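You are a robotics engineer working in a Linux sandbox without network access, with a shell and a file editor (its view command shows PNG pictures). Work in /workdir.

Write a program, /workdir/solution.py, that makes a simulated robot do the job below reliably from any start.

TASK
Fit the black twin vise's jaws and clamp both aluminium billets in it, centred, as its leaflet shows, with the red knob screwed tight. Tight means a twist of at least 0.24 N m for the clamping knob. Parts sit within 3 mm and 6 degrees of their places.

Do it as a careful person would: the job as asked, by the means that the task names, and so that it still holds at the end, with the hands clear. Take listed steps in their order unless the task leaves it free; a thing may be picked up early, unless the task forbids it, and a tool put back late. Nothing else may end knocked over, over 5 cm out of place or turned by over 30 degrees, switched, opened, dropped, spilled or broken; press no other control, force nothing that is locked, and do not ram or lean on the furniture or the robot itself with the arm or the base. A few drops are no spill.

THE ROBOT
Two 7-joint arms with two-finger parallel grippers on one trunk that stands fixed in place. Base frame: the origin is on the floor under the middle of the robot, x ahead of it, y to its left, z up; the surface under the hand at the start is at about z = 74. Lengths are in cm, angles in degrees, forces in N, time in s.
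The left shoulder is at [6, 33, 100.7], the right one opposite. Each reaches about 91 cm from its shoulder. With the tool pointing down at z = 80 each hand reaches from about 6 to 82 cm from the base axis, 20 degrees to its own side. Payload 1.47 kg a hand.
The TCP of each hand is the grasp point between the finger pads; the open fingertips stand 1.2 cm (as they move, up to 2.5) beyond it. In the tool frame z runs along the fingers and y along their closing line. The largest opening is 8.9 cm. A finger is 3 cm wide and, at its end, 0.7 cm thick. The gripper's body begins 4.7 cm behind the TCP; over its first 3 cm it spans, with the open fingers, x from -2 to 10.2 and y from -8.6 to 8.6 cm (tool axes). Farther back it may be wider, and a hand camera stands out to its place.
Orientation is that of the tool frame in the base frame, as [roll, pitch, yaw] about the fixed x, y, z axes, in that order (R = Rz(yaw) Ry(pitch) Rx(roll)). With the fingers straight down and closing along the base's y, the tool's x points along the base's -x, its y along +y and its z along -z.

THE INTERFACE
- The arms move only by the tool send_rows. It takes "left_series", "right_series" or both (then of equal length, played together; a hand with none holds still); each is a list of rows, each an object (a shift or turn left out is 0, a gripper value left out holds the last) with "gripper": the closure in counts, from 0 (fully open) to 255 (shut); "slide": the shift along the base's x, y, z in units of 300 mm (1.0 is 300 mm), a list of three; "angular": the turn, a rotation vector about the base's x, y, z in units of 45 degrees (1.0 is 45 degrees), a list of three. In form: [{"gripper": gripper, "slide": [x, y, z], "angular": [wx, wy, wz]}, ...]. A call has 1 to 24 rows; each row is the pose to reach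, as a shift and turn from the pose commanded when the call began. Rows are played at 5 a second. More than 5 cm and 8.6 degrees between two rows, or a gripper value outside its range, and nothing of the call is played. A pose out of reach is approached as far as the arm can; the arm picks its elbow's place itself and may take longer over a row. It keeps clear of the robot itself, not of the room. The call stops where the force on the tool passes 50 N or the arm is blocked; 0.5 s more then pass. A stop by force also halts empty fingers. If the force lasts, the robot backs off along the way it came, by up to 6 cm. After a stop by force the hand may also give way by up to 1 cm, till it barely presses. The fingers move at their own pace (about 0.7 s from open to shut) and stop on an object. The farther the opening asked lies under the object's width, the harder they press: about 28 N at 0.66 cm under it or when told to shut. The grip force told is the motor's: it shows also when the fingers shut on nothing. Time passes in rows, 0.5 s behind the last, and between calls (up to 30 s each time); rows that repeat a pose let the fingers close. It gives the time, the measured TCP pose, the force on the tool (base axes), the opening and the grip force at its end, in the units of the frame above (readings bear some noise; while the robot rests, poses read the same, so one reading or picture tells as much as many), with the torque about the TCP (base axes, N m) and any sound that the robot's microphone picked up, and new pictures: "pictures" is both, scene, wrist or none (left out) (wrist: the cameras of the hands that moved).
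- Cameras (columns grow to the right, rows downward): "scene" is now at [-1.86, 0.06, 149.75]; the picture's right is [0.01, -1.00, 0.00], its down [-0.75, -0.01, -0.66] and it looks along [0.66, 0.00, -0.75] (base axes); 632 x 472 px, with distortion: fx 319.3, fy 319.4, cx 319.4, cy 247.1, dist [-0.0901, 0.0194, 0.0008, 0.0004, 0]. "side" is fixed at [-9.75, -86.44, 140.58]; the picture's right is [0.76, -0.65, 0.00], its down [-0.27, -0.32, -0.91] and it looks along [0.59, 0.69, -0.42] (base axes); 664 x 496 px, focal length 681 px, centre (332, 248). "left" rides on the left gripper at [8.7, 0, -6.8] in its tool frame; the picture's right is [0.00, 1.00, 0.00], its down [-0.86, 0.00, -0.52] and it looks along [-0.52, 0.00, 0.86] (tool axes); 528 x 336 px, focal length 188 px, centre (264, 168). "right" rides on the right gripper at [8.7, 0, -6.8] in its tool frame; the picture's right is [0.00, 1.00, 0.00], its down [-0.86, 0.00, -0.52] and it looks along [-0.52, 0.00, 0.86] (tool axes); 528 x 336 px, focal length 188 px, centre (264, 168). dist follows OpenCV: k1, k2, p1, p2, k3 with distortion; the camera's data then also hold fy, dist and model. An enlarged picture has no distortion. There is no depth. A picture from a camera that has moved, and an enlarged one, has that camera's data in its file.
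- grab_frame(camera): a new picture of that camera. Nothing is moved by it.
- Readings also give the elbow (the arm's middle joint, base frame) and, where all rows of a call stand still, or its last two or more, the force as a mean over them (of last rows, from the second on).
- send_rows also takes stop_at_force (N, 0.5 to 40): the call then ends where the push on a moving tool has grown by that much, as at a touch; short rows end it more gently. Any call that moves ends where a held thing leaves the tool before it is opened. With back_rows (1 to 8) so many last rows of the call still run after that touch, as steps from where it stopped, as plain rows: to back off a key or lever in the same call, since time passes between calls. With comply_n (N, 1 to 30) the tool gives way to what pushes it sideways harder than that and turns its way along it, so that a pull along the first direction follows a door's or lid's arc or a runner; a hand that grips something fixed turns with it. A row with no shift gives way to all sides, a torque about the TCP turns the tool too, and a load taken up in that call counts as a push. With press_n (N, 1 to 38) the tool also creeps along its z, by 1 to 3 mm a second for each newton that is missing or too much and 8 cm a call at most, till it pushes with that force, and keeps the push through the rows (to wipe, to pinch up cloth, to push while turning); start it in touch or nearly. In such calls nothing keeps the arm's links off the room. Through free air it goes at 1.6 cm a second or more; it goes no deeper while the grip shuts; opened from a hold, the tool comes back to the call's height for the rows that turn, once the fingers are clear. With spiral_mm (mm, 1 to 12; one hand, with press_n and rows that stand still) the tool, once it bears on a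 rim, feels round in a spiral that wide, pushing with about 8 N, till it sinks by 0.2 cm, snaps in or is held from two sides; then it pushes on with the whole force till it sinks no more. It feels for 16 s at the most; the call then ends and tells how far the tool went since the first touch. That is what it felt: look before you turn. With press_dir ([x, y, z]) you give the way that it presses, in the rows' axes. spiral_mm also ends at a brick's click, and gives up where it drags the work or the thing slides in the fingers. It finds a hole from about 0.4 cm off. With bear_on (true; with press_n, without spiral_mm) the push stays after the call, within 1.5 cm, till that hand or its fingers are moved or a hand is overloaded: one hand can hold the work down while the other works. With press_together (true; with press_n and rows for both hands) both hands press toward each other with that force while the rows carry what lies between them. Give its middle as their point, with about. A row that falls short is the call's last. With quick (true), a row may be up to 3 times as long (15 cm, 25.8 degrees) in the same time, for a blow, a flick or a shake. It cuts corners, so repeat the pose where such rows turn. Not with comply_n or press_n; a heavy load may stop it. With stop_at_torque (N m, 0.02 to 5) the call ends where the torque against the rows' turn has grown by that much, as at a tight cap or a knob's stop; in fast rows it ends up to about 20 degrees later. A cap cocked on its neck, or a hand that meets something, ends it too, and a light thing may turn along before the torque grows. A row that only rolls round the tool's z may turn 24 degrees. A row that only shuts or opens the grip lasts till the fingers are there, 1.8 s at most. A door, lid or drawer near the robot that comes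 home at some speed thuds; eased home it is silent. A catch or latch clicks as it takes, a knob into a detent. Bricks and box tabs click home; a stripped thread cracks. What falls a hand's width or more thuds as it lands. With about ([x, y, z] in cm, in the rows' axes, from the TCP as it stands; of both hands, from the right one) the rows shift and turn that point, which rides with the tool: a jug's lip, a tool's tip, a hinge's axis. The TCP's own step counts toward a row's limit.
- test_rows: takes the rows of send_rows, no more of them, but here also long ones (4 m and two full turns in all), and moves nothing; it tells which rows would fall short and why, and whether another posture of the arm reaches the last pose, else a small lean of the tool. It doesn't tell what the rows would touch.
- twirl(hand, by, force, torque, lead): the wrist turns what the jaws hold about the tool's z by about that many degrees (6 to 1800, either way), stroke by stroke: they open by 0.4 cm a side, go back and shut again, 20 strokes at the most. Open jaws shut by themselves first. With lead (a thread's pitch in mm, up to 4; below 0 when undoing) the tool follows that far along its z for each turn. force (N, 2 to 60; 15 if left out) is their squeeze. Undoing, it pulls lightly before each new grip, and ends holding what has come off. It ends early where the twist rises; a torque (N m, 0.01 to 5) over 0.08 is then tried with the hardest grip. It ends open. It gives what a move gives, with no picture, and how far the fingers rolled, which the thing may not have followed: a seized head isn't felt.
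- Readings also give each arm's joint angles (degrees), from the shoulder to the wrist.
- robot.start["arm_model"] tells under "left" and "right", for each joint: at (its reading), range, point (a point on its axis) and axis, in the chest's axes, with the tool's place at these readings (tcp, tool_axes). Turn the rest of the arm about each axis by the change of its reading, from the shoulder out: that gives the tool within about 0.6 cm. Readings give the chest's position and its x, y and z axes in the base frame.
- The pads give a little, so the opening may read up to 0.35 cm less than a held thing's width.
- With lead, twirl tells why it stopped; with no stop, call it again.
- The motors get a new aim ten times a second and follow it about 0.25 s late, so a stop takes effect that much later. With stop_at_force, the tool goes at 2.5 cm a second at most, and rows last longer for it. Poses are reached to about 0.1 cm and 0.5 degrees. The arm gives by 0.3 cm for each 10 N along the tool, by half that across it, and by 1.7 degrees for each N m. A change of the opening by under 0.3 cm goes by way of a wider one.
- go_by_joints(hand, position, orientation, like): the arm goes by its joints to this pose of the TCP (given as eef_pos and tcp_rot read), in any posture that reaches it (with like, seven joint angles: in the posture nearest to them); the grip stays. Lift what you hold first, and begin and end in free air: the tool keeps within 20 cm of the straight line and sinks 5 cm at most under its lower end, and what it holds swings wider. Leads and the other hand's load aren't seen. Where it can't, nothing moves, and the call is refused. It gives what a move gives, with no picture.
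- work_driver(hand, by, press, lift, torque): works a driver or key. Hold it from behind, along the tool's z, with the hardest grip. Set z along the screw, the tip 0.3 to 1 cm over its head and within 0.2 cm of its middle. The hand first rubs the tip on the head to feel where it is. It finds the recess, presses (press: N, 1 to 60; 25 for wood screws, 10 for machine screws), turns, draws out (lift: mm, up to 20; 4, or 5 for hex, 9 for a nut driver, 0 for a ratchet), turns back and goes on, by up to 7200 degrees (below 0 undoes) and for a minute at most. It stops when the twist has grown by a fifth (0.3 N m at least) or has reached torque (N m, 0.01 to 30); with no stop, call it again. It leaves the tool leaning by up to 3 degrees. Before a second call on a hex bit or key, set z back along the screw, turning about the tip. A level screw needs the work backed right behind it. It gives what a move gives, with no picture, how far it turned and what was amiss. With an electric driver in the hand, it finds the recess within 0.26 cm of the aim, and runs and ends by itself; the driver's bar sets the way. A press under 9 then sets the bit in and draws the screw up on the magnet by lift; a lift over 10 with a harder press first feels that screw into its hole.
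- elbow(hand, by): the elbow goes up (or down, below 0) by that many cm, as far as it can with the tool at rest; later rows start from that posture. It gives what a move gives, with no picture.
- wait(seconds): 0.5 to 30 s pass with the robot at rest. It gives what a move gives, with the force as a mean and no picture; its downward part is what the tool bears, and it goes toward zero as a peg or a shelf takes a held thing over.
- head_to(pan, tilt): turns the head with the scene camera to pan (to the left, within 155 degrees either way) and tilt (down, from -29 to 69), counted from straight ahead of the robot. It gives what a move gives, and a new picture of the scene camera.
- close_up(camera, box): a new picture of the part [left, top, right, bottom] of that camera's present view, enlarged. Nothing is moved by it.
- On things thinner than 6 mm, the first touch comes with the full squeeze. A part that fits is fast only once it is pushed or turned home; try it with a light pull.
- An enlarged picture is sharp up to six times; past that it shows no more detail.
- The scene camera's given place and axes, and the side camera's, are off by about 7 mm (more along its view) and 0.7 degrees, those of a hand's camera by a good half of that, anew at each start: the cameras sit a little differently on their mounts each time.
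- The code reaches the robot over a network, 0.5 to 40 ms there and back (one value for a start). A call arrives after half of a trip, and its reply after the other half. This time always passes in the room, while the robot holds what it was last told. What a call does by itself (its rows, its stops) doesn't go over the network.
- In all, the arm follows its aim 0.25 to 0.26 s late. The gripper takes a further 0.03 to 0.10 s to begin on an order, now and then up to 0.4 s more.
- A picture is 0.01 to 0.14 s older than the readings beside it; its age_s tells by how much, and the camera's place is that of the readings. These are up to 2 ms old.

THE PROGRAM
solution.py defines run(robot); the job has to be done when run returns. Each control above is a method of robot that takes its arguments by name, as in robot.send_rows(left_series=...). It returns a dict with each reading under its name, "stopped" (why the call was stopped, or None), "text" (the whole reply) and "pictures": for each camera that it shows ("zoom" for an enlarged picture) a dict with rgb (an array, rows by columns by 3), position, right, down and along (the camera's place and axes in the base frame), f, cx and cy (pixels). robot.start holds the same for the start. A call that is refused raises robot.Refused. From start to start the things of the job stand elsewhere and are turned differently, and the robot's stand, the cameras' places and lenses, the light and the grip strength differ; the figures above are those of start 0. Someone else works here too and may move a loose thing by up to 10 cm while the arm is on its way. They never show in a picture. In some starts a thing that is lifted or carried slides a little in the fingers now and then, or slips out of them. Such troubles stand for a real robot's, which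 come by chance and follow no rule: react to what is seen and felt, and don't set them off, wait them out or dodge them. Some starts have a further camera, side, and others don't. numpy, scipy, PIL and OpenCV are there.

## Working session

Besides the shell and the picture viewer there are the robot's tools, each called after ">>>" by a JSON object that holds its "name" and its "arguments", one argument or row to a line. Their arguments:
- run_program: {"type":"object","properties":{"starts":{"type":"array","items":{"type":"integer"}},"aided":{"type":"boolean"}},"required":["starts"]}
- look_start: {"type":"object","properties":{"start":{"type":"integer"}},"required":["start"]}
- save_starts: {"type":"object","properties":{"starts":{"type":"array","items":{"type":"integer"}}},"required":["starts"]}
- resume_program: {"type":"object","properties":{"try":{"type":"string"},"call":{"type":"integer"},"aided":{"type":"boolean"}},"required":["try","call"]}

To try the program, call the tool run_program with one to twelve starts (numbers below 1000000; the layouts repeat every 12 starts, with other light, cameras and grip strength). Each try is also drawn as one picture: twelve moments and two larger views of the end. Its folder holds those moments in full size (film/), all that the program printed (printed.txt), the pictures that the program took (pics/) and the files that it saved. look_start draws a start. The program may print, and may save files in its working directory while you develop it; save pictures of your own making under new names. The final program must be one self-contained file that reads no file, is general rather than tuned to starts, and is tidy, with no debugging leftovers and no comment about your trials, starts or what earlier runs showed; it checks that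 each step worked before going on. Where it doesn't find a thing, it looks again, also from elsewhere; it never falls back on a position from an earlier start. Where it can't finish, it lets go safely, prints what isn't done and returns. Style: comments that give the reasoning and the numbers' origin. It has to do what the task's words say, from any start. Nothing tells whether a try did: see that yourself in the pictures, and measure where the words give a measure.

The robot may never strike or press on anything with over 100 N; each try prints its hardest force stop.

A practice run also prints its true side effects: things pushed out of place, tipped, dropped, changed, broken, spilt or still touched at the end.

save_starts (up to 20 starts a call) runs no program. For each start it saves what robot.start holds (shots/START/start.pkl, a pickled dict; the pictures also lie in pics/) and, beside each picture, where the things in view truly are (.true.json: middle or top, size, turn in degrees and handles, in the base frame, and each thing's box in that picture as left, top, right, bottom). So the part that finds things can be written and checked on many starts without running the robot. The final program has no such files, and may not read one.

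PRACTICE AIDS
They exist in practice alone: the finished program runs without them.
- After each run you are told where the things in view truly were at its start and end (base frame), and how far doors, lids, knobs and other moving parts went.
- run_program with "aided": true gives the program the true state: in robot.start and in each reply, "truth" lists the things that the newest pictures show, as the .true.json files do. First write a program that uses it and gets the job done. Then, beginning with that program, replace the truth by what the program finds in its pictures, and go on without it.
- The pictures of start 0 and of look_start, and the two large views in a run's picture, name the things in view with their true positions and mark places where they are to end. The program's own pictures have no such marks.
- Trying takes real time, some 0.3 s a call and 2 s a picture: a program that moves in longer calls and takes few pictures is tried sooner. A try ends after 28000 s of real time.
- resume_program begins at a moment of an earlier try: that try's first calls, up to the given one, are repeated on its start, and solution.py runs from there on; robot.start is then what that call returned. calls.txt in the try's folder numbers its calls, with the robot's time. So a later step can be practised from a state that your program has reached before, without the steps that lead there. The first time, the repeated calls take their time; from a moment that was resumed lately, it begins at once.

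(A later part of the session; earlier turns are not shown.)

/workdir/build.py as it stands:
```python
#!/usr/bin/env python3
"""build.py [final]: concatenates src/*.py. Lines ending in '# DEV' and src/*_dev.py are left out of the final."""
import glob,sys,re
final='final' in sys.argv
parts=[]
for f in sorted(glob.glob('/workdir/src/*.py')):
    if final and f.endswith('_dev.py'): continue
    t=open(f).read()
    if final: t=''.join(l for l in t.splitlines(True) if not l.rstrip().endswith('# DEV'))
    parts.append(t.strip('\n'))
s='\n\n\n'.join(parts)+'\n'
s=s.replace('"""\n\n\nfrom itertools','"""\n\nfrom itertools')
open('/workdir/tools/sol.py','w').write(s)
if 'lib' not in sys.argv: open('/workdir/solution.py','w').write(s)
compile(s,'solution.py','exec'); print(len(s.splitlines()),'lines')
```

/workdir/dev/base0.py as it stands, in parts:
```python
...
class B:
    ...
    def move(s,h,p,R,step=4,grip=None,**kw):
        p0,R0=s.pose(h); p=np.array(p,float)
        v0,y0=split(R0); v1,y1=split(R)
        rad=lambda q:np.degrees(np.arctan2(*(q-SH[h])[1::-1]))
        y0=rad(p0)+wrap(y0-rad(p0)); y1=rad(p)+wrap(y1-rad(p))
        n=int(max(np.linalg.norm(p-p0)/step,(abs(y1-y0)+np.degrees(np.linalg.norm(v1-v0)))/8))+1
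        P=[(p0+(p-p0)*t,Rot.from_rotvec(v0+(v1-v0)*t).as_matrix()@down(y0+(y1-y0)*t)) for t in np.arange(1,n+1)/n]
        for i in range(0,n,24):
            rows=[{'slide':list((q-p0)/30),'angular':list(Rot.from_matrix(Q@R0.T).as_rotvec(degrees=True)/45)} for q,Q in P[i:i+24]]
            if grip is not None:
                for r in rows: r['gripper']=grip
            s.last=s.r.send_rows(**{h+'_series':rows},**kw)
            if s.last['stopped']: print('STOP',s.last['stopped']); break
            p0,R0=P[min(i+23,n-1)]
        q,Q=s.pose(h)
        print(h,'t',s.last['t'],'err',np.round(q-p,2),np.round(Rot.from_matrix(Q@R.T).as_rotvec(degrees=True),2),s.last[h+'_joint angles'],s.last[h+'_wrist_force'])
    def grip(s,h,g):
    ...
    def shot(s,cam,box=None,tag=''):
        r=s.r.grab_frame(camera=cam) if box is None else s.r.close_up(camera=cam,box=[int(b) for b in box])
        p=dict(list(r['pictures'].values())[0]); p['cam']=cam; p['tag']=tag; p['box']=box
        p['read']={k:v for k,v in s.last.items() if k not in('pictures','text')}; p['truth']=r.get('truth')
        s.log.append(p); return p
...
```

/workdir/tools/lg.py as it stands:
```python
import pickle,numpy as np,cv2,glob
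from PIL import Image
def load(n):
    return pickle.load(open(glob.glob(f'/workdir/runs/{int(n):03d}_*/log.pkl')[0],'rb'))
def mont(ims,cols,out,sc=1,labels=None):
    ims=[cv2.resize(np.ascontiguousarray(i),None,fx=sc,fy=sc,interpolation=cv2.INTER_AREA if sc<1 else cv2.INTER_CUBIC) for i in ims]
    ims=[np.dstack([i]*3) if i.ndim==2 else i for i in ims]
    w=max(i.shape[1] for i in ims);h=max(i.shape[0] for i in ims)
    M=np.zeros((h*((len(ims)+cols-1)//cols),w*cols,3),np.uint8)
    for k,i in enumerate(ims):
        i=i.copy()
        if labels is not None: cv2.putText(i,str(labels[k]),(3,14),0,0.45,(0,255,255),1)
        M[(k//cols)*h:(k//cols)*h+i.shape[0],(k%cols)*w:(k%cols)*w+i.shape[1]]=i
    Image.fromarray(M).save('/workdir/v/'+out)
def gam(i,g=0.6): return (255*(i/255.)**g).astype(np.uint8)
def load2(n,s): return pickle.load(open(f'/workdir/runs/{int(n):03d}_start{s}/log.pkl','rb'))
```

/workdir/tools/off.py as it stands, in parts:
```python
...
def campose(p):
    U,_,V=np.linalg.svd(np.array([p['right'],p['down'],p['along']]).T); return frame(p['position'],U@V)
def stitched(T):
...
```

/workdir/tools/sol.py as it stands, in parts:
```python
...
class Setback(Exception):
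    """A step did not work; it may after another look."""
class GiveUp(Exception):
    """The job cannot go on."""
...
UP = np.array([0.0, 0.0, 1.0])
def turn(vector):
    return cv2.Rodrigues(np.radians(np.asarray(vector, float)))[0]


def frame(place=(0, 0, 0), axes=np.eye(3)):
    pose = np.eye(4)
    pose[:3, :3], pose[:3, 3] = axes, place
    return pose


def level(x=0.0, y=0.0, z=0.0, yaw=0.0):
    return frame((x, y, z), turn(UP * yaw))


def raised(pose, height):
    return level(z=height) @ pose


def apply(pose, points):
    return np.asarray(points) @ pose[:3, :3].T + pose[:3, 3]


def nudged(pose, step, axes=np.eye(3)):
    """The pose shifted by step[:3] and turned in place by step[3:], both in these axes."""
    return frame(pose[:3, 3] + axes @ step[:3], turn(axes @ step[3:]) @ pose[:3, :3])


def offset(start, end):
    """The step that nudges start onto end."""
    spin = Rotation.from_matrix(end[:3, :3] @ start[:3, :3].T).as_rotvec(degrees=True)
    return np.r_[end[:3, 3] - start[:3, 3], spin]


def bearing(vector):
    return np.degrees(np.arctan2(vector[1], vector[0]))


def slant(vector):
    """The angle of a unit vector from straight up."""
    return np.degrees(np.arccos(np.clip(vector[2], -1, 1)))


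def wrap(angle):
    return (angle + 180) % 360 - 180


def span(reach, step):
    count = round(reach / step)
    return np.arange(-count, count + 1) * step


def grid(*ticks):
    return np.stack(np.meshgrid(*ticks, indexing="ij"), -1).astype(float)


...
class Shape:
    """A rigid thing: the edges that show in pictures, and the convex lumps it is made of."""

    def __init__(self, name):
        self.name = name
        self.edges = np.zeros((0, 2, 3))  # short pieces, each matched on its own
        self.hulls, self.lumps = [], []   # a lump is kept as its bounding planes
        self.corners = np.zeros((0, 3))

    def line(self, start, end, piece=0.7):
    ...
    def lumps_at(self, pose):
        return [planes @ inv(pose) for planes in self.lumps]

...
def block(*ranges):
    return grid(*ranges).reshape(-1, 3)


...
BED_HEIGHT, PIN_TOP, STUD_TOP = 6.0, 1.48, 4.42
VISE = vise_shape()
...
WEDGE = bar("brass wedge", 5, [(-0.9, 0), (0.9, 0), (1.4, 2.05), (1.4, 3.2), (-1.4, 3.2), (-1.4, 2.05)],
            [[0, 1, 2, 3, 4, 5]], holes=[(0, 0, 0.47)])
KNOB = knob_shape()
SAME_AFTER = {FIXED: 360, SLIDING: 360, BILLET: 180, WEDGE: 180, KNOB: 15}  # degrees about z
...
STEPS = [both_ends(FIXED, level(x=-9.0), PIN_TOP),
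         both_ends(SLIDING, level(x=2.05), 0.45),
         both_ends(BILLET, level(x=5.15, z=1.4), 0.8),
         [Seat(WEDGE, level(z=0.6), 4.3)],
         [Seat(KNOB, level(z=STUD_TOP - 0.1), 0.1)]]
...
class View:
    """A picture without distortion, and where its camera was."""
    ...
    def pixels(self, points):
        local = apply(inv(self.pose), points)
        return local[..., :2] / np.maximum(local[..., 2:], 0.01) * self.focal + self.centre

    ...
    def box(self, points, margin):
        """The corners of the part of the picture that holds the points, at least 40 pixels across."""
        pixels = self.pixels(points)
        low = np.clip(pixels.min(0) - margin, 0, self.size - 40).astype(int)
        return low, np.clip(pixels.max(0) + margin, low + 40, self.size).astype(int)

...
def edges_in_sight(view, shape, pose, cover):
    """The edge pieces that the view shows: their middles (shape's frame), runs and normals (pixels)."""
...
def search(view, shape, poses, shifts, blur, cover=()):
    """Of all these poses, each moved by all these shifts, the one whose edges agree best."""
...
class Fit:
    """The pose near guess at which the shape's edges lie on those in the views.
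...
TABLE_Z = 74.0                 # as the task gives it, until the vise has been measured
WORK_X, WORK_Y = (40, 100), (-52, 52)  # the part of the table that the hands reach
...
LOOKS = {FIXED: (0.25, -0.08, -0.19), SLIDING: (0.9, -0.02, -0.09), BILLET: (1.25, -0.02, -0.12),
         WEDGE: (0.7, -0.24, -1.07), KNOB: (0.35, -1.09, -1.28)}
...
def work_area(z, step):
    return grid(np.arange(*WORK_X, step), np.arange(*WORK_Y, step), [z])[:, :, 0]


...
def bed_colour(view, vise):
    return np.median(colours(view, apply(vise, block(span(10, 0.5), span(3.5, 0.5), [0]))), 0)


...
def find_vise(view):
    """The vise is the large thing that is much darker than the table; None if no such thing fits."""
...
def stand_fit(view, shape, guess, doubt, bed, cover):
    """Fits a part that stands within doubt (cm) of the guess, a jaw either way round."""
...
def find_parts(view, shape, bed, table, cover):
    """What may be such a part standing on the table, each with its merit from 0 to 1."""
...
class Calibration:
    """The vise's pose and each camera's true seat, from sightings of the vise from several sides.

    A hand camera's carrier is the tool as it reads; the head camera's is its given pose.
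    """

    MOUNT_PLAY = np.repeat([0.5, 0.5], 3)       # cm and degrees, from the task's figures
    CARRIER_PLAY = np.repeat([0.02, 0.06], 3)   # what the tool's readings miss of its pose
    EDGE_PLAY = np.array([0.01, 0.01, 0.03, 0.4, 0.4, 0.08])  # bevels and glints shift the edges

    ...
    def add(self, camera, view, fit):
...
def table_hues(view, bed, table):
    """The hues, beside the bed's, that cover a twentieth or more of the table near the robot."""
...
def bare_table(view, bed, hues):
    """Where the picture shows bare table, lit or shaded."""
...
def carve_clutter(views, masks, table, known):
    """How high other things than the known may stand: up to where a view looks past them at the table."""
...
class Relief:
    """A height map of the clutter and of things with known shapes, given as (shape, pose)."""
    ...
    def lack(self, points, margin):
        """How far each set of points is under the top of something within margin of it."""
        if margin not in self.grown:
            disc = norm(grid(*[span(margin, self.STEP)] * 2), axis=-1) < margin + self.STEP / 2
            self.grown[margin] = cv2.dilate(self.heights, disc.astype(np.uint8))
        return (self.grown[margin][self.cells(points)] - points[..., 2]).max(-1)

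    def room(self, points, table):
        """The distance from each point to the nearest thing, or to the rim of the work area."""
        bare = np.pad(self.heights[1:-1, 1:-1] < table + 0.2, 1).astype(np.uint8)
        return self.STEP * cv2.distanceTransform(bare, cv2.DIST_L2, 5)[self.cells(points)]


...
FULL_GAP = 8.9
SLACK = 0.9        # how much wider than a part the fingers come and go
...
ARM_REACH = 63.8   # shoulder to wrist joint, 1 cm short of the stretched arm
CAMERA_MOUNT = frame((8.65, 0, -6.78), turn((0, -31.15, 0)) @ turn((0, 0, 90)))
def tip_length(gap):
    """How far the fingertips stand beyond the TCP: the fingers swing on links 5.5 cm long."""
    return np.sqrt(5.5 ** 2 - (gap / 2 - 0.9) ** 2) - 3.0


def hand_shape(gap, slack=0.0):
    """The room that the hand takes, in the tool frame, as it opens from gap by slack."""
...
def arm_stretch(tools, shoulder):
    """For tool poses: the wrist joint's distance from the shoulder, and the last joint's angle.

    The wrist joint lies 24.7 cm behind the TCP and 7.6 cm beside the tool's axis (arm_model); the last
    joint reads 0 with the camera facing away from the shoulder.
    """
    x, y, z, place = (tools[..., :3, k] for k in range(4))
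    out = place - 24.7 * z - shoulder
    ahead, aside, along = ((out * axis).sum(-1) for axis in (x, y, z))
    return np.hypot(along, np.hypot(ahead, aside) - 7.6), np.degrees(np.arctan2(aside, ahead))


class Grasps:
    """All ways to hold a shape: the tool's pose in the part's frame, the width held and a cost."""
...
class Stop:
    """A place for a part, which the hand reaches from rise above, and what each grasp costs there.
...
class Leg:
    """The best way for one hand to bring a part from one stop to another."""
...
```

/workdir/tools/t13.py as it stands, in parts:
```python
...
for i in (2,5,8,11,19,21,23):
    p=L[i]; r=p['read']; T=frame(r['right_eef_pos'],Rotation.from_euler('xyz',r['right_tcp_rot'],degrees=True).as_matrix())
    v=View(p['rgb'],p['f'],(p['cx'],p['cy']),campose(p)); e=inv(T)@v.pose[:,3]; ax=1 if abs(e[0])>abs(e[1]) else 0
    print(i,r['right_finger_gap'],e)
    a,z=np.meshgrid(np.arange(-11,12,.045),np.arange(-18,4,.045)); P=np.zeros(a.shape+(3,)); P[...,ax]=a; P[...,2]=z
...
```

```bash
cd /workdir/src && cat > 70_robot.py <<'EOF'
# ---------------------------------------------------------------------------
# The robot
# ---------------------------------------------------------------------------

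def given_pose(picture):
    axes = np.c_[picture["right"], picture["down"], picture["along"]]
    return frame(picture["position"], Rotation.from_matrix(axes).as_matrix())


class Rig:
    """The robot's controls, its newest readings and its cameras."""

    def __init__(self, robot):
        self.robot, self.readings = robot, dict(robot.start)
        self.calibration = Calibration({"scene": np.eye(4), "left": CAMERA_MOUNT, "right": CAMERA_MOUNT})

    def call(self, control, **arguments):
        reply = getattr(self.robot, control)(**arguments)
        self.readings.update(reply)
        return reply

    def tool(self, side):
        axes = Rotation.from_euler("xyz", self.readings[side + "_tcp_rot"], degrees=True).as_matrix()
        return frame(self.readings[side + "_eef_pos"], axes)

    def view(self, camera, box=None):
        if box is None:
            picture = self.call("grab_frame", camera=camera)["pictures"][camera]
        else:
            picture = self.call("close_up", camera=camera, box=[int(edge) for edge in box])["pictures"]["zoom"]
        carrier = given_pose(picture) if camera == "scene" else self.tool(camera)
        return View(picture["rgb"], picture["f"], (picture["cx"], picture["cy"]),
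                    carrier @ self.calibration.mounts[camera])

    def close_up(self, camera, whole, points):
        """The points enlarged, by no more than the six times that stay sharp."""
        low, high = whole.box(points, 4)
        size = np.maximum(high - low, whole.size // 5)
        low = np.clip((low + high - size) // 2, 0, whole.size - size)
        return self.view(camera, np.r_[low, low + size])

    def panorama(self):
        """The work area from the head, put together from close-ups."""
        whole = self.view("scene")
        low, high = whole.box(block(WORK_X, WORK_Y, [TABLE_Z]), 0)
        size = whole.size * 2 // 11
        counts = np.ceil((high - low) / (size - 4)).astype(int)
        corners = block(*(np.linspace(low[k], high[k] - size[k], counts[k]) for k in (0, 1), ), [0])[:, :2]
        tiles = [self.view("scene", np.r_[corner, corner + size]) for corner in corners]
        focal = tiles[0].focal
        centre = np.max([tile.centre * focal / tile.focal for tile in tiles], 0)
        extent = np.max([centre + (tile.size - tile.centre) * focal / tile.focal for tile in tiles], 0)
        rgb = np.zeros((int(extent[1]), int(extent[0]), 3), np.uint8)
        for tile in tiles:
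            scale = focal / tile.focal
            cv2.warpAffine(tile.rgb, np.c_[np.eye(2) * scale, centre - scale * tile.centre],
                           rgb.shape[1::-1], rgb, borderMode=cv2.BORDER_TRANSPARENT)
        return View(rgb, focal, centre + 0.5, tiles[0].pose)


def pointing_down(place, yaw, lean=0.0, toward=0.0):
    """A tool pose with the camera toward yaw and the fingers leaning toward a bearing."""
    return frame(place, turn(turn(UP * toward) @ (0, -lean, 0)) @ turn(UP * yaw) @ np.diag([1, -1, -1]))


class Hand:
    """One arm. aim is the pose last commanded, from which rows count."""

    POSTURE = (-20, -22.5, -12, 125, -5, 77, 4.5)  # joint angles when parked, elbow up

    def __init__(self, rig, side):
        self.rig, self.side, self.aim = rig, side, rig.tool(side)
        chest = frame(rig.readings["chest position"], np.transpose(rig.readings["chest axes"]))
        self.shoulder = apply(chest, rig.readings["arm_model"][side]["point"][0])
        self.outward = np.sign(self.shoulder[1] - chest[1, 3])
        self.load = None  # the shape held, and its pose in the tool frame

    @property
    def pose(self):
        return self.rig.tool(self.side)

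    @property
    def gap(self):
        return self.rig.readings[self.side + "_finger_gap"]

    @property
    def force(self):
        return np.array(self.rig.readings[self.side + "_wrist_force"])

    def lumps(self):
        return hand_shape(self.gap).lumps_at(self.pose)

    def send(self, rows, **options):
        return self.rig.call("send_rows", **{self.side + "_series": rows}, **options)["stopped"]

    def grip(self, gap):
        self.send([{"gripper": round(255 * float(np.clip(1 - gap / FULL_GAP, 0, 1)))}])

    def play(self, poses, **options):
        """Goes through the poses; returns why it stopped, or None."""
        for first in range(0, len(poses), 20):  # 20 rows turn less than half a turn
            batch = poses[first:first + 20]
            steps = [offset(self.aim, pose) for pose in batch]
            stopped = self.send([{"slide": (step[:3] / 30).tolist(), "angular": (step[3:] / 45).tolist()}
                                 for step in steps], **options)
            if stopped:
                # The command then lies on the rows' line, as far along as the tool got.
                line = [nudged(start, offset(start, end) * share)
                        for start, end in zip([self.aim] + batch, batch) for share in np.linspace(0, 1, 30)]
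                self.aim = min(line, key=lambda pose: norm(offset(pose, self.pose) / np.repeat([1, 10], 3)))
                return stopped
            self.aim = batch[-1]
        return None

    def path(self, start, goal, stride):
        """Poses along a straight line, turning the way that keeps the last joint off its limit."""
        def split(pose):
            axis = np.cross(-UP, pose[:3, 2])
            lean = axis / max(norm(axis), 1e-9) * slant(-pose[:3, 2])
            out = bearing(pose[:3, 3] - self.shoulder)
            return np.r_[pose[:3, 3], lean, out + wrap(bearing(turn(-lean) @ pose[:3, 0]) - out)]

        first, last = split(start), split(goal)
        change = last - first
        count = int(max(norm(change[:3]) / stride, (norm(change[3:6]) + abs(change[6])) / 7.5)) + 1
        return [frame(row[:3], turn(row[3:6])) @ pointing_down((0, 0, 0), row[6])
                for row in np.linspace(first, last, count + 1)[1:]]

    def follow(self, poses):
        stopped = self.play(poses)
        if stopped:
            raise Setback(f"the {self.side} arm stopped: {stopped}")

    def go(self, goal, stride=3.5):
        self.follow(self.path(self.aim, goal, stride))

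    def rise(self, height):
        self.go(raised(self.aim, height), 1.5)

    def feel(self, goal, force, stride=0.4):
        """Goes slowly toward the goal; tells whether a touch of this force ended the move."""
        return self.play(self.path(self.aim, goal, stride), stop_at_force=force) is not None

    def travel(self, goal, relief):
        """Goes straight to the goal, but as much higher as it takes to pass over everything."""
        skin, above = hand_shape(self.gap).skin(1.2), 3.0
        if self.load:
            skin, above = np.r_[skin, apply(self.load[1], self.load[0].skin(1.2))], 1.2
        poses = [self.aim] + self.path(self.aim, goal, 1.5 if self.load else 3.0)
        heights = np.array([pose[2, 3] for pose in poses])
        needs = heights + relief.lack(np.array([apply(pose, skin) for pose in poses]), 1.5) + above
        # The arm lags by a row and cuts corners: be up a row early, and make one hump of all.
        needs = np.maximum(ndimage.maximum_filter1d(needs, 3), heights)
        needs = np.minimum(np.maximum.accumulate(needs), np.maximum.accumulate(needs[::-1])[::-1])
        poses = [raised(pose, lift) for pose, lift in zip(poses, needs - heights)]
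        if needs[0] > heights[0] + 0.1:
            self.go(poses[0], 1.5)
        self.follow([pose for start, end in zip(poses, poses[1:]) for pose in self.path(start, end, 3.5)])
        if needs[-1] > heights[-1]:
            self.go(goal, 1.5)

    def park(self):
        """Beside the trunk, high over the table's edge and out of the head's sight."""
        goal = pointing_down(self.shoulder + (30, 21 * self.outward, 4.3), 35 * self.outward)
        if norm(offset(self.aim, goal)) > 0.5:
            self.go(goal)
        return goal
EOF
python3 - <<'EOF'
p='/workdir/src/70_robot.py'; s=open(p).read()
a=s.index("    def park")
s=s[:a]+'''    def park(self, relief=None):
        """Goes beside the trunk, high over the table's edge and out of the head's sight."""
        yaw = 35 * self.outward
        goal = pointing_down(self.shoulder + (30, 21 * self.outward, 4.3), yaw)
        if norm(offset(self.aim, goal)) < 0.5:
            return
        if relief:
            self.travel(goal, relief)
        else:
            self.go(goal)
        # The elbow wanders over many moves, and the reach with it.
        if np.abs(np.subtract(self.rig.readings[self.side + "_joint angles"], self.POSTURE)).max() > 25:
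            self.rig.call("go_by_joints", hand=self.side, position=goal[:3, 3].tolist(),
                          orientation=[180, 0, float(yaw)], like=list(self.POSTURE))
'''
s=s.replace("corners = block(*(np.linspace(low[k], high[k] - size[k], counts[k]) for k in (0, 1), ), [0])[:, :2]","corners = grid(*map(np.linspace, low, high - size, counts)).reshape(-1, 2)")
open(p,'w').write(s)
EOF
cat > 80_job.py <<'EOF'
# ---------------------------------------------------------------------------
# The job
# ---------------------------------------------------------------------------

class Part:
    def __init__(self, shape, pose):
        self.shape, self.pose = shape, pose
        self.seen_close = False


class Job:
    # Hand poses for calibrating: distance back from the vise, roll, lean, and the lean's bearing.
    # Rolls tell a camera's seat from the vise's place across the tool, leans along it.
    SIGHTINGS = ((3, 145, 10, 0), (0, 70, 32, 60), (8, 65, 0, 0), (2, 0, 20, 0),
                 (0, -70, 32, -60), (3, -110, 10, 0))

    def __init__(self, robot):
        self.rig = Rig(robot)
        self.hands = [Hand(self.rig, side) for side in ("left", "right")]
        self.shoulders = [hand.shoulder for hand in self.hands]
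        self.grasps = {shape: Grasps(shape) for shape in LOOKS}
        self.beds = {}     # the bed's colour in each camera
        self.clutter = None
        self.loose, self.filled = [], []

    @property
    def vise(self):
        return self.rig.calibration.vise

    @property
    def table(self):
        return self.vise[2, 3] - BED_HEIGHT

    def things(self, without=None, loose=True):
        return ([(VISE, self.vise)] + [(seat.shape, self.vise @ seat.pose) for seat in self.filled]
                + [(part.shape, part.pose) for part in self.loose if loose and part is not without])

    def lumps(self, without=None, loose=True):
        return [lump for shape, pose in self.things(without, loose) for lump in shape.lumps_at(pose)]

    def relief(self, without=None):
        return Relief(self.table, self.clutter, self.things(without))

    # -- looking ------------------------------------------------------------

    def take_stock(self):
        """Finds the vise, calibrates the cameras on it and maps the clutter."""
        calibration = self.rig.calibration
        for hand in self.hands:
            hand.grip(FULL_GAP)
            hand.park()
        for pan in (0, 12, -12):
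            self.rig.call("head_to", pan=pan, tilt=47)
            panorama = self.rig.panorama()
            fit = find_vise(panorama)
            if fit:
                break
        else:
            raise GiveUp("the vise was not found")
        calibration.add("scene", panorama, fit)
        self.beds["scene"] = bed_colour(panorama, fit.pose)
        shots = [("scene", panorama, panorama.pose)]
        for hand in self.hands:
            shots += self.tour(hand)
        for camera, view, carrier in shots:
            view.pose = carrier @ calibration.mounts[camera]
        trace("vise", offset(level(68, -3, 80, 90), self.vise), calibration.misses)  # DEV
        self.find_loose(panorama)
        hues = table_hues(panorama, self.beds["scene"], self.table)
        masks = [bare_table(view, self.beds[camera], hues) for camera, view, _ in shots]
        for mask in masks[1:]:
            mask[len(mask) * 5 // 6:] = 0  # the gripper's body mirrors the table
        self.clutter = carve_clutter([view for _, view, _ in shots], masks, self.table, self.things())

    def tour(self, hand):
        """Takes a hand over its half of the table and round the vise; returns its pictures."""
        shots, beds = [], []
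        for x, y in ((56, 38), (74, 24), (58, 22)):
            hand.go(pointing_down((x, y * hand.outward, self.table + 26), 0, 25))
            shots.append((hand.side, self.rig.view(hand.side), hand.pose))
        out = bearing(self.vise[:3, 3] - hand.shoulder)
        for back, roll, lean, toward in self.SIGHTINGS:
            place = self.vise[:3, 3] - back * turn(UP * out)[:, 0]
            pose = pointing_down(place, out + roll, lean, out + toward) @ level(z=-13)
            short = max(arm_stretch(pose, hand.shoulder)[0] - ARM_REACH, 0)
            hand.go(frame(-1.2 * short * turn(UP * out)[:, 0]) @ pose)
            whole = self.rig.view(hand.side)
            shots.append((hand.side, whole, hand.pose))
            guess = search(whole, VISE, [raised(self.vise, z) for z in span(2.5, 0.5)],
                           block(span(3.6, 0.15), span(3.6, 0.15), [0]), 0.1, hand.lumps())
            views = [whole] + [self.rig.close_up(hand.side, whole, apply(guess, block(half, (-4.5, 4.5), (0, 1.5))))
                               for half in ((-11.5, 0.5), (-0.5, 11.5))]
            for reach in (0.4, 0.12):
                fit = Fit(views, VISE, guess, (1, 1, 1, 1.5, 1.5, 2), reach, hand.lumps())
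                guess = fit.pose
            trace("sighting", fit.share)  # DEV
            if fit.share > 0.55:
                self.rig.calibration.add(hand.side, whole, fit)
                beds.append(bed_colour(whole, fit.pose))
        hand.go(frame((-8, 0, 8)) @ hand.aim)
        hand.park()
        if len(beds) < 3:
            raise GiveUp(f"the {hand.side} camera does not make out the vise")
        self.beds[hand.side] = np.r_[np.min(beds, 0)[0], np.median(beds, 0)[1:]]
        return shots

    def find_loose(self, view):
        """Renews the list of loose parts from the head's view."""
        before, self.loose = self.loose, []
        for step in STEPS:
            shape, count = step[0].shape, sum(seat not in self.filled for seat in step)
            fits = find_parts(view, shape, self.beds["scene"], self.table, self.lumps(loose=False)) if count else []
            for fit in sorted(fits, key=lambda fit: -fit.merit)[:count]:
                trace("found", shape.name, fit.merit, fit.others, offset(np.eye(4), fit.pose)[[0, 1, 5]])  # DEV
                if fit.merit > 0.48:
                    same = [part for part in before if part.shape is shape and part.seen_close
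                            and norm(offset(part.pose, fit.pose)[:3]) < 0.4
                            and abs(part.pose[:3, 0] @ fit.pose[:3, 0]) > 0.995]
                    self.loose.append(same[0] if same else Part(shape, fit.pose))

    def survey(self):
        relief = self.relief()
        for hand in self.hands:
            hand.park(relief)
        self.find_loose(self.rig.panorama())

    def hand_view(self, hand, shape, pose, margin):
        whole = self.rig.view(hand.side)
        around = apply(pose, shape.corners)[:, None] + block(*[(-margin, margin)] * 3)
        return self.rig.close_up(hand.side, whole, around.reshape(-1, 3))

    def look_closely(self, hand, part):
        """Measures the part from just above; it may have been moved while the arm came."""
        view = self.hand_view(hand, part.shape, part.pose, 1.0)
        cover = self.lumps(part) + hand.lumps()
        fit = stand_fit(view, part.shape, part.pose, 0.8, self.beds[hand.side], cover)
        change = offset(part.pose, fit.pose)
        trace("close", fit.share, fit.others, change); overlay(view, fit, cover)  # DEV
        if fit.share < 0.5:
            part.seen_close = False
            raise Setback(f"the {part.shape.name} is not where it was")
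        if part.shape is KNOB:
            change[5] = 0
        part.pose, part.seen_close = nudged(part.pose, change), True
        if norm(change[:3]) > 0.5 or norm(change[3:]) > 6:
            raise Setback(f"the {part.shape.name} lies otherwise than it seemed")

    def measure_load(self, hand):
        """Measures how the part sits in the fingers: it can only shift and turn along the pads."""
        shape, held = hand.load
        guess, axes = hand.pose @ held, hand.pose[:3, :3]
        view = self.hand_view(hand, shape, guess, 0.8)
        poses = [nudged(guess, np.array([0, 0, 0, 0, pitch, 0]), axes) for pitch in span(12, 4)]
        guess = search(view, shape, poses, block(span(1, 0.1), [0], span(1, 0.1)) @ axes.T, 0.05, hand.lumps())
        fit = Fit([view], shape, guess, (0.3, 0.1, 0.3, 0.7, 4, 0.7), 0.2, hand.lumps(), axes)
        trace("held", fit.share, offset(held, inv(hand.pose) @ fit.pose), hand.gap); overlay(view, fit, hand.lumps())  # DEV
        if fit.share < 0.4:
            raise Setback(f"the {shape.name} is not seen in the fingers")
        hand.load = shape, inv(hand.pose) @ fit.pose

    # -- planning -----------------------------------------------------------

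    def plan(self, seats):
        """The part to take next, its first leg, and the seat at the leg's end (None on the table)."""
        shape = seats[0].shape
        grasps, options = self.grasps[shape], []
        for part in [part for part in self.loose if part.shape is shape]:
            relief = self.relief(part)
            start = Stop(grasps, part.pose, 6, relief, self.shoulders, cants=(4, 8))
            ends = [Stop(grasps, self.vise @ seat.pose, seat.entry + 1, relief, self.shoulders) for seat in seats]
            if shape is KNOB:
                # Turning needs the tool on the knob's axis, and the fingertips above the billets.
                tips = grasps.poses[:, 2, 3] - tip_length(grasps.widths)
                ends[0].costs[:, (grasps.poses[:, 2, 2] > -0.999) | (tips < 1.9)] = np.inf
            direct = [(Leg(grasps, start, end), seat) for end, seat in zip(ends, seats)]
            options += [(leg.cost, part, leg, seat) for leg, seat in direct]
            if min(leg.cost for leg, _ in direct) > 10:
                for pose in self.free_places(part, relief):
                    stop = Stop(grasps, pose, 6, relief, self.shoulders)
                    leg = Leg(grasps, start, stop)
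                    options.append((leg.cost + 3 + min(Leg(grasps, stop, end).cost for end in ends), part, leg, None))
        if not options:
            raise Setback(f"no {shape.name} is in sight")
        cost, part, leg, seat = min(options, key=lambda option: option[0])
        trace("plan", shape.name, cost, leg.cost, leg.hand, leg.width, slant(-leg.grasp[:3, 2]), leg.start[:3, 3], leg.end[:3, 3])  # DEV
        if not np.isfinite(cost):
            raise Setback(f"no hand can get at the {shape.name}")
        return part, leg, seat

    def free_places(self, part, relief):
        """Poses on bare table, in easy reach, where a part can be set down for a new grip."""
        cells = work_area(self.table, 1.0).reshape(-1, 3)
        crowding = 4 * np.maximum(9 - relief.room(cells, self.table), 0)
        detour = norm(cells - part.pose[:3, 3], axis=1) + norm(cells - self.vise[:3, 3], axis=1)
        for shoulder in self.shoulders:
            strain = 4 * np.maximum(norm((cells - shoulder)[:, :2], axis=1) - ARM_REACH - 3, 0)
            place = cells[np.argmin(crowding + strain + 0.2 * detour)]
            for yaw in range(0, SAME_AFTER[part.shape], 45):
                yield level(*place, yaw)

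    # -- handling -----------------------------------------------------------

    def pick(self, hand, part, leg):
        grasp = inv(part.pose) @ leg.start @ leg.grasp
        hand.grip(leg.width + SLACK)
        hand.travel(raised(part.pose @ grasp, 6), self.relief())
        self.look_closely(hand, part)
        if hand.feel(part.pose @ grasp, 6):
            raise Setback(f"the fingers met something at the {part.shape.name}")
        trace("landed", offset(hand.aim, hand.pose))  # DEV
        hand.grip(leg.width - 1.0)
        trace("gripped", hand.gap, hand.force, offset(hand.aim, hand.pose))  # DEV
        if abs(hand.gap + 0.1 - leg.width) > 0.35:
            raise Setback(f"the fingers did not close on the {part.shape.name} as they should")
        hand.load = part.shape, inv(leg.grasp)
        self.loose.remove(part)
        hand.rise(1.5)
        self.measure_load(hand)

    def release(self, hand):
        hand.grip(hand.gap + SLACK)
        hand.load = None
        hand.rise(5)

    def set_down(self, hand, pose):
        shape = hand.load[0]
        hand.travel(raised(pose, 1.2) @ inv(hand.load[1]), self.relief())
        self.measure_load(hand)
        hand.go(raised(pose, 0.8) @ inv(hand.load[1]))
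        hand.feel(raised(hand.aim, -1.3), 3, 0.25)
        self.loose.append(Part(shape, pose))
        self.release(hand)

    def insert(self, hand, seat, pose):
        hand.travel(raised(pose, seat.entry + 1.2) @ inv(hand.load[1]), self.relief())
        shifts = [(0, 0), (0, 0), (0, .08), (0, -.08), (.08, 0), (-.08, 0)]
        for shift in shifts:
            self.measure_load(hand)
            tool = pose @ level(*shift) @ inv(hand.load[1])
            hand.go(raised(tool, seat.entry + 0.4), 1.0)
            trace("hover", offset(hand.aim, hand.pose))  # DEV
            dev_vise(self, hand)  # DEV
            touched = hand.feel(raised(tool, -0.6), 5, 0.25)
            miss = offset(np.eye(4), inv(pose) @ hand.pose @ hand.load[1])
            trace("down", shift, touched, miss, hand.force, self.rig.readings[hand.side + "_torque"])  # DEV
            if miss[2] < (0.6 if seat.shape is WEDGE else 0.25):
                break
            hand.rise(0.5)
        else:
            raise GiveUp(f"the {seat.shape.name} does not go in")
        if seat.shape is KNOB:
            for _ in range(3):
                reply = self.rig.call("twirl", hand=hand.side, by=1800, force=25, torque=0.35, lead=1.25)
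                trace("twirl", reply["text"][:700], hand.pose[:3, 3])  # DEV
                if "twist" in reply["text"]:
                    break
            hand.aim = hand.pose
        self.release(hand)
        view = self.hand_view(hand, seat.shape, pose, 1.0)
        cover = self.lumps() + hand.lumps()
        fit = Fit([view], seat.shape, pose, (.3, .3, .2, 2, 2, 3), 0.3, cover)
        trace("placed", fit.share, offset(np.eye(4), inv(pose) @ fit.pose)); overlay(view, fit, cover)  # DEV
        self.filled.append(seat)

    def run(self):
        self.take_stock()
        for step in STEPS:
            for _ in range(6):
                seats = [seat for seat in step if seat not in self.filled]
                if not seats:
                    break
                try:
                    part, leg, seat = self.plan(seats)
                    hand = self.hands[leg.hand]
                    self.pick(hand, part, leg)
                    if seat:
                        self.insert(hand, seat, leg.end)
                    else:
                        self.set_down(hand, leg.end)
                except Setback as setback:
                    print(str(setback)[:150])
                    trace("SETBACK", setback)  # DEV
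                    for hand in self.hands:
                        if hand.aim[2, 3] < 100:
                            self.release(hand)
                self.survey()
            else:
                raise GiveUp("too many tries")


def run(robot):
    try:
        Job(robot).run()
    except GiveUp as reason:
        print("Not done:", reason)
    finally:  # DEV
        dev_save()  # DEV
EOF
cat > 75_dev.py <<'EOF'
import pickle, time
np.set_printoptions(suppress=True, precision=2, linewidth=200)
TRACE, OVER, KEEP, CALLS = [], [], [], [0, 0.0]
def trace(*a):
    TRACE.append('%d %.0fs ' % tuple(CALLS) + ' '.join('%.2f' % x if isinstance(x, (float, np.floating)) else str(x) for x in a))
def overlay(v, fit, cover):
    im = (255 * (v.rgb / 255.) ** .75).astype(np.uint8)
    P, runs, n = edges_in_sight(v, fit.shape, fit.pose, cover)
    for a, r in zip(v.pixels(apply(fit.pose, P)), runs):
        cv2.line(im, tuple(((a - r * .2) * 16).astype(int)), tuple(((a + r * .2) * 16).astype(int)), (0, 255, 0), 1, cv2.LINE_AA, 4)
    im = cv2.resize(im, (528, 336))
    cv2.putText(im, '#%d ' % len(OVER) + TRACE[-1][:24], (3, 16), 0, .6, (0, 255, 255), 1)
    OVER.append(im); KEEP.append(dict(rgb=v.rgb, f=v.focal, c=v.centre + .5, cam=v.pose, shape=fit.shape.name, pose=fit.pose, cover=cover, tag=TRACE[-1], args=fit.args))
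_fit = Fit.__init__
def _fit2(self, views, shape, guess, play, reach, cover=(), axes=np.eye(3)):
    _fit(self, views, shape, guess, play, reach, cover, axes); self.args = (guess, play, reach, axes)
Fit.__init__ = _fit2
_call = Rig.call
def _call2(self, control, **k):
    r = _call(self, control, **k); CALLS[0] += 1; CALLS[1] = self.readings['t']
    if r.get('stopped') and 'as was asked' not in r['stopped']: trace('STOP', control, r['stopped'])
    for l in r['text'].splitlines():
        if any(w in l.lower() for w in ('sound', 'heard', 'click', 'thud', 'short')): trace('TEXT', l[:200])
    return r
Rig.call = _call2
def dev_vise(job, hand):
    v = job.rig.view(hand.side)
    cover = hand.lumps() + job.lumps()[len(VISE.lumps):] + hand.load[0].lumps_at(hand.pose @ hand.load[1])
    f = Fit([v], VISE, job.vise, (.1, .1, .1, .1, .1, .2), .15, cover)
    trace('visefit', f.share, offset(job.vise, f.pose))
def dev_save():
    open('trace.txt', 'w').write('\n'.join(TRACE) + '\n')
    pickle.dump(dict(over=OVER, keep=KEEP), open('dev.pkl', 'wb'))
EOF
cd /workdir && python3 build.py
```

```text
1239 lines
```

>>> {"name": "run_program", "arguments": {
  "starts": [0],
  "aided": true
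}}

```text
start 0: the program ran to its end; ended at 52 s after 50 calls; force stops 0; side effects: none; picture: runs/008_start0/film.png
truly, at the start (base frame, cm): fixed jaw middle [57.7, 11.4, 75.1], turned -85.0 degrees; sliding jaw middle [67.8, 24.0, 75.1], turned -93.0 degrees; aluminium billet middle [75.0, 15.9, 75.7], turned 1.0 degrees; fixed jaw middle [56.5, -9.0, 75.1], turned 105.0 degrees; sliding jaw middle [56.0, -19.3, 75.1], turned 125.0 degrees; aluminium billet middle [67.0, -20.0, 75.7], turned -29.0 degrees; brass wedge middle [66.6, 15.8, 75.6], turned -74.0 degrees; clamping knob middle [62.7, -30.6, 75.8], turned -90.0 degrees
truly, at the end (base frame, cm): fixed jaw middle [57.7, 11.4, 75.1], turned -85.0 degrees; sliding jaw middle [67.8, 24.0, 75.1], turned -93.0 degrees; aluminium billet middle [75.0, 15.9, 75.7], turned 1.0 degrees; fixed jaw middle [56.5, -9.0, 75.1], turned 105.0 degrees; sliding jaw middle [56.0, -19.3, 75.1], turned 125.0 degrees; aluminium billet middle [67.0, -20.0, 75.7], turned -29.0 degrees; brass wedge middle [66.6, 15.8, 75.6], turned -74.0 degrees; clamping knob middle [62.7, -30.6, 75.8], turned -90.0 degrees; collet chuck middle [67.5, 69.5, 80.9], turned -50.0 degrees; gold collet middle [64.9, 37.0, 76.0], turned -90.0 degrees
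Not done: the left camera does not make out the vise
```

```bash
cd /workdir && cat runs/008_start0/trace.txt; wc -l src/*; ls runs/008_start0/pics | grep png | tr '\n' ' '; cd tools; python3 -c "
from lg import *
import glob
f=sorted(glob.glob('../runs/008_start0/pics/*.png'))[-18:]
mont([np.array(Image.open(x).convert('RGB')) for x in f[:9]],3,'a.png',.7)"
```

```text
26 29s sighting 0.00
30 32s sighting 0.00
34 34s sighting 0.00
38 37s sighting 0.00
42 40s sighting 0.00
46 43s sighting 0.00
   79 src/10_geometry.py
  136 src/20_shapes.py
  144 src/30_vision.py
  104 src/40_finding.py
   40 src/45_calibration.py
   85 src/50_relief.py
  128 src/60_grasps.py
  175 src/70_robot.py
   33 src/75_dev.py
  297 src/80_job.py
 1221 total
000_left.png 000_right.png 000_scene.png 000_side.png 009_scene.png 010_scene.png 011_zoom.png 012_zoom.png 013_zoom.png 014_zoom.png 015_zoom.png 016_zoom.png 017_zoom.png 018_zoom.png 020_left.png 023_left.png 025_left.png 028_left.png 029_zoom.png 030_zoom.png 032_left.png 033_zoom.png 034_zoom.png 037_left.png 038_zoom.png 039_zoom.png 041_left.png 042_zoom.png 043_zoom.png 046_left.png 047_zoom.png 048_zoom.png 050_left.png 051_zoom.png 052_zoom.png 
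```

View /workdir/v/a.png

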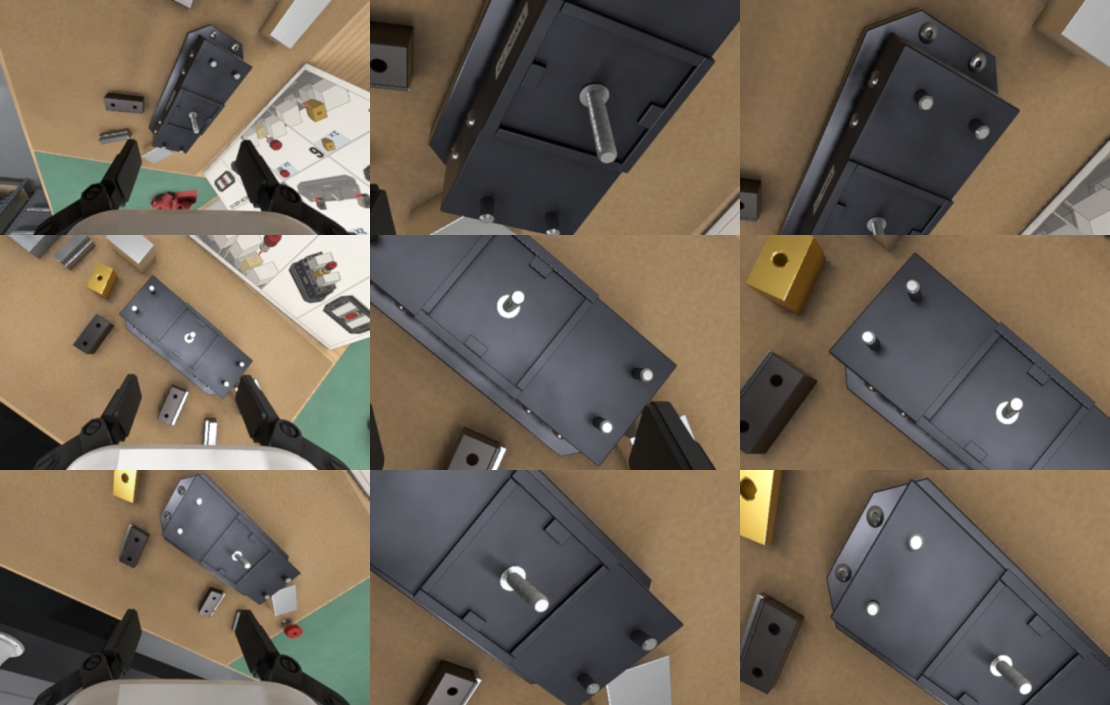

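```bash
cd /workdir && python3 - <<'EOF'
p='/workdir/src/70_robot.py'; s=open(p).read()
s=s.replace('''        return hand_shape(self.gap).lumps_at(self.pose)
''','''        """What of the hand is in its camera's way: the fingers and the body."""
        return hand_shape(self.gap).lumps_at(self.pose)[:3]
''')
open(p,'w').write(s)
EOF
python3 build.py; cat > tools/ov.py <<'EOF'
import sys; from lg import *
d=pickle.load(open(f'/workdir/runs/{int(sys.argv[1]):03d}_start{sys.argv[2]}/dev.pkl','rb'))
I=[int(a) for a in sys.argv[3:]] or range(len(d['over']))
n=len(I); cols=2 if n<=4 else 3 if n<=9 else 4 if n<=16 else 6
mont([d['over'][i] for i in I],cols,'a.png',min(1,3/cols))
EOF
```

```text
1240 lines
```

>>> {"name": "run_program", "arguments": {
  "starts": [0],
  "aided": true
}}

```text
start 0: the program ran to its end; ended at 174 s after 166 calls; force stops 0; side effects: tv fixed1 is still touched; picture: runs/009_start0/film.png
truly, at the start (base frame, cm): fixed jaw middle [57.7, 11.4, 75.1], turned -85.0 degrees; sliding jaw middle [67.8, 24.0, 75.1], turned -93.0 degrees; aluminium billet middle [75.0, 15.9, 75.7], turned 1.0 degrees; fixed jaw middle [56.5, -9.0, 75.1], turned 105.0 degrees; sliding jaw middle [56.0, -19.3, 75.1], turned 125.0 degrees; aluminium billet middle [67.0, -20.0, 75.7], turned -29.0 degrees; brass wedge middle [66.6, 15.8, 75.6], turned -74.0 degrees; clamping knob middle [62.7, -30.6, 75.8], turned -90.0 degrees
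truly, at the end (base frame, cm): fixed jaw middle [68.0, 5.7, 81.1], turned 90.0 degrees; sliding jaw middle [67.8, 24.0, 75.1], turned -93.0 degrees; aluminium billet middle [75.0, 15.9, 75.7], turned 1.0 degrees; fixed jaw middle [68.0, -11.8, 82.0], turned -90.0 degrees; sliding jaw middle [56.0, -19.3, 75.1], turned 125.0 degrees; aluminium billet middle [67.0, -20.0, 75.7], turned -29.0 degrees; brass wedge middle [66.6, 15.8, 75.6], turned -74.0 degrees; clamping knob middle [62.7, -30.6, 75.8], turned -90.0 degrees; leaflet middle [95.8, -7.8, 87.3], turned -87.0 degrees; collet chuck middle [67.5, 69.5, 80.9], turned -50.0 degrees; gold collet middle [64.9, 37.0, 76.0], turned -90.0 degrees; twist drill middle [64.9, 31.0, 79.2], turned -90.0 degrees; ruby stylus middle [71.1, 31.0, 78.6], turned -90.0 degrees
Not done: the fixed jaw does not go in
```

```bash
cd /workdir; grep -v -e found runs/009_start0/trace.txt | cut -c1-900
```

```text
26 30s sighting 0.76
30 34s sighting 0.77
34 36s sighting 0.70
38 40s sighting 0.73
42 44s sighting 0.78
46 46s sighting 0.77
60 68s sighting 0.82
64 72s sighting 0.85
68 74s sighting 0.78
72 78s sighting 0.87
76 82s sighting 0.84
80 86s sighting 0.85
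83 94s vise [ 0.01  0.01 -0.1   0.    0.    0.02] [0.28 2.   1.96 1.7  3.15 0.88 8.09 1.18 1.81 0.81 0.91 1.83 0.75]
83 94s plan fixed jaw 1.96 1.96 0 7.00 0.00 [57.81 11.18 73.9 ] [68.01  6.01 79.9 ]
87 103s close 0.66 [73, 33] [-0.03 -0.12 -0.01  0.08  0.01  0.05]
88 107s landed [-0.06  0.12  0.04 -0.   -0.16 -0.1 ]
89 108s gripped 6.99 [-1.4  1.7  1.7] [-0.07  0.13  0.04  0.01 -0.26 -0.1 ]
92 109s held 0.70 [-0.04  0.    0.01  0.02  1.94 -0.1 ] 6.99
98 116s held 0.74 [ 0.    0.   -0.    0.05 -0.02 -0.11] 6.99
99 118s hover [ 0.01  0.12 -0.01 -0.13 -0.17  0.28]
100 118s visefit 0.82 [ 0.   -0.01 -0.   -0.04 -0.01  0.  ]
101 120s down (0, 0) True [-0.03  0.    0.09  0.07 -0.13  0.29] [-0.4 -0.5 -2.2] [-0.03, 0.05, 0.01]
105 123s placed 0.60 [ 0.04 -0.02 -0.03  0.15 -0.93 -0.55]
117 132s plan fixed jaw 5.10 5.10 1 7.00 10.00 [56.45 -8.7  73.9 ] [ 68.01 -11.99  79.9 ]
121 139s close 0.76 [84, 28] [-0.13 -0.01 -0.03 -0.02 -0.    0.11]
122 143s landed [ 0.12 -0.03 -0.08  0.05 -0.2  -0.06]
123 144s gripped 7.00 [ 0.1 -0.8  0.3] [ 0.11 -0.03 -0.08  0.02 -0.1  -0.08]
126 145s held 0.77 [-0.03  0.02 -0.09 -0.07  2.04  0.03] 7.00
132 152s held 0.68 [-0.13 -0.    0.52 -0.04 -9.45 -0.03] 7.00
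133 154s hover [ 0.04 -0.03 -0.07 -0.21 -0.11 -0.04]
134 154s visefit 0.85 [ 0.05 -0.1  -0.02  0.01 -0.    0.02]
135 155s down (0, 0) True [-0.06 -0.06  1.34 -0.11  0.31 -0.04] [-0.9  0.2 -2.7] [-0.06, 0.0, -0.01]
138 156s held 0.64 [-0.02  0.    0.02  0.09 -0.38  0.1 ] 7.00
139 156s hover [ 0.04 -0.04  0.02 -0.19 -0.   -0.11]
140 156s visefit 0.84 [-0.   -0.04  0.05  0.01  0.    0.02]
141 159s down (0, 0) True [-0.03 -0.03  0.31 -0.    0.29 -0.01] [ 0.  -0.6 -3.3] [-0.1, -0.03, 0.01]
144 160s held 0.66 [ 0.02  0.   -0.   -0.06  0.4  -0.14] 7.00
145 160s hover [-0.04 -0.07 -0.01  0.21 -0.1   0.01]
146 160s visefit 0.83 [ 0.04 -0.01  0.07  0.    0.   -0.03]
147 163s down (0, 0.08) True [-0.03  0.01  0.31 -0.1  -0.11  0.11] [-0.3  0.4 -3.3] [-0.07, -0.06, 0.04]
150 163s held 0.66 [ 0.    0.    0.   -0.03  0.01 -0.03] 7.00
151 164s hover [-0.07 -0.01  0.02  0.13 -0.04  0.06]
152 164s visefit 0.84 [-0.01  0.03  0.11  0.01  0.    0.02]
153 166s down (0, -0.08) True [-0.06 -0.09  1.32 -0.04 -0.03  0.06] [-1.1  0.2 -3. ] [-0.03, 0.03, 0.03]
156 167s held 0.66 [-0.   -0.01 -0.   -0.02 -0.05  0.08] 7.00
157 168s hover [-0.04  0.01  0.03 -0.02 -0.04 -0.02]
158 168s visefit 0.85 [ 0.   -0.03  0.06  0.01  0.01  0.01]
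159 169s down (0.08, 0) True [ 0.01 -0.03  1.34 -0.04  0.02 -0.02] [ 0.2 -1.9 -3.9] [-0.08, -0.03, -0.02]
162 170s held 0.64 [-0.01  0.    0.    0.13 -0.35  0.07] 7.00
163 170s hover [-0.04 -0.01  0.04 -0.27  0.1   0.05]
164 170s visefit 0.88 [ 0.01 -0.04  0.07  0.    0.    0.03]
165 173s down (-0.08, 0) True [-0.04 -0.05  0.35  0.1  -0.03 -0.05] [-0.3 -0.8 -3.3] [-0.07, -0.05, -0.01]
```

```bash
cd /workdir/tools && python3 ov.py 9 0 0 1 2 3 4 5 6 7 8
```

```text
(no output)
```

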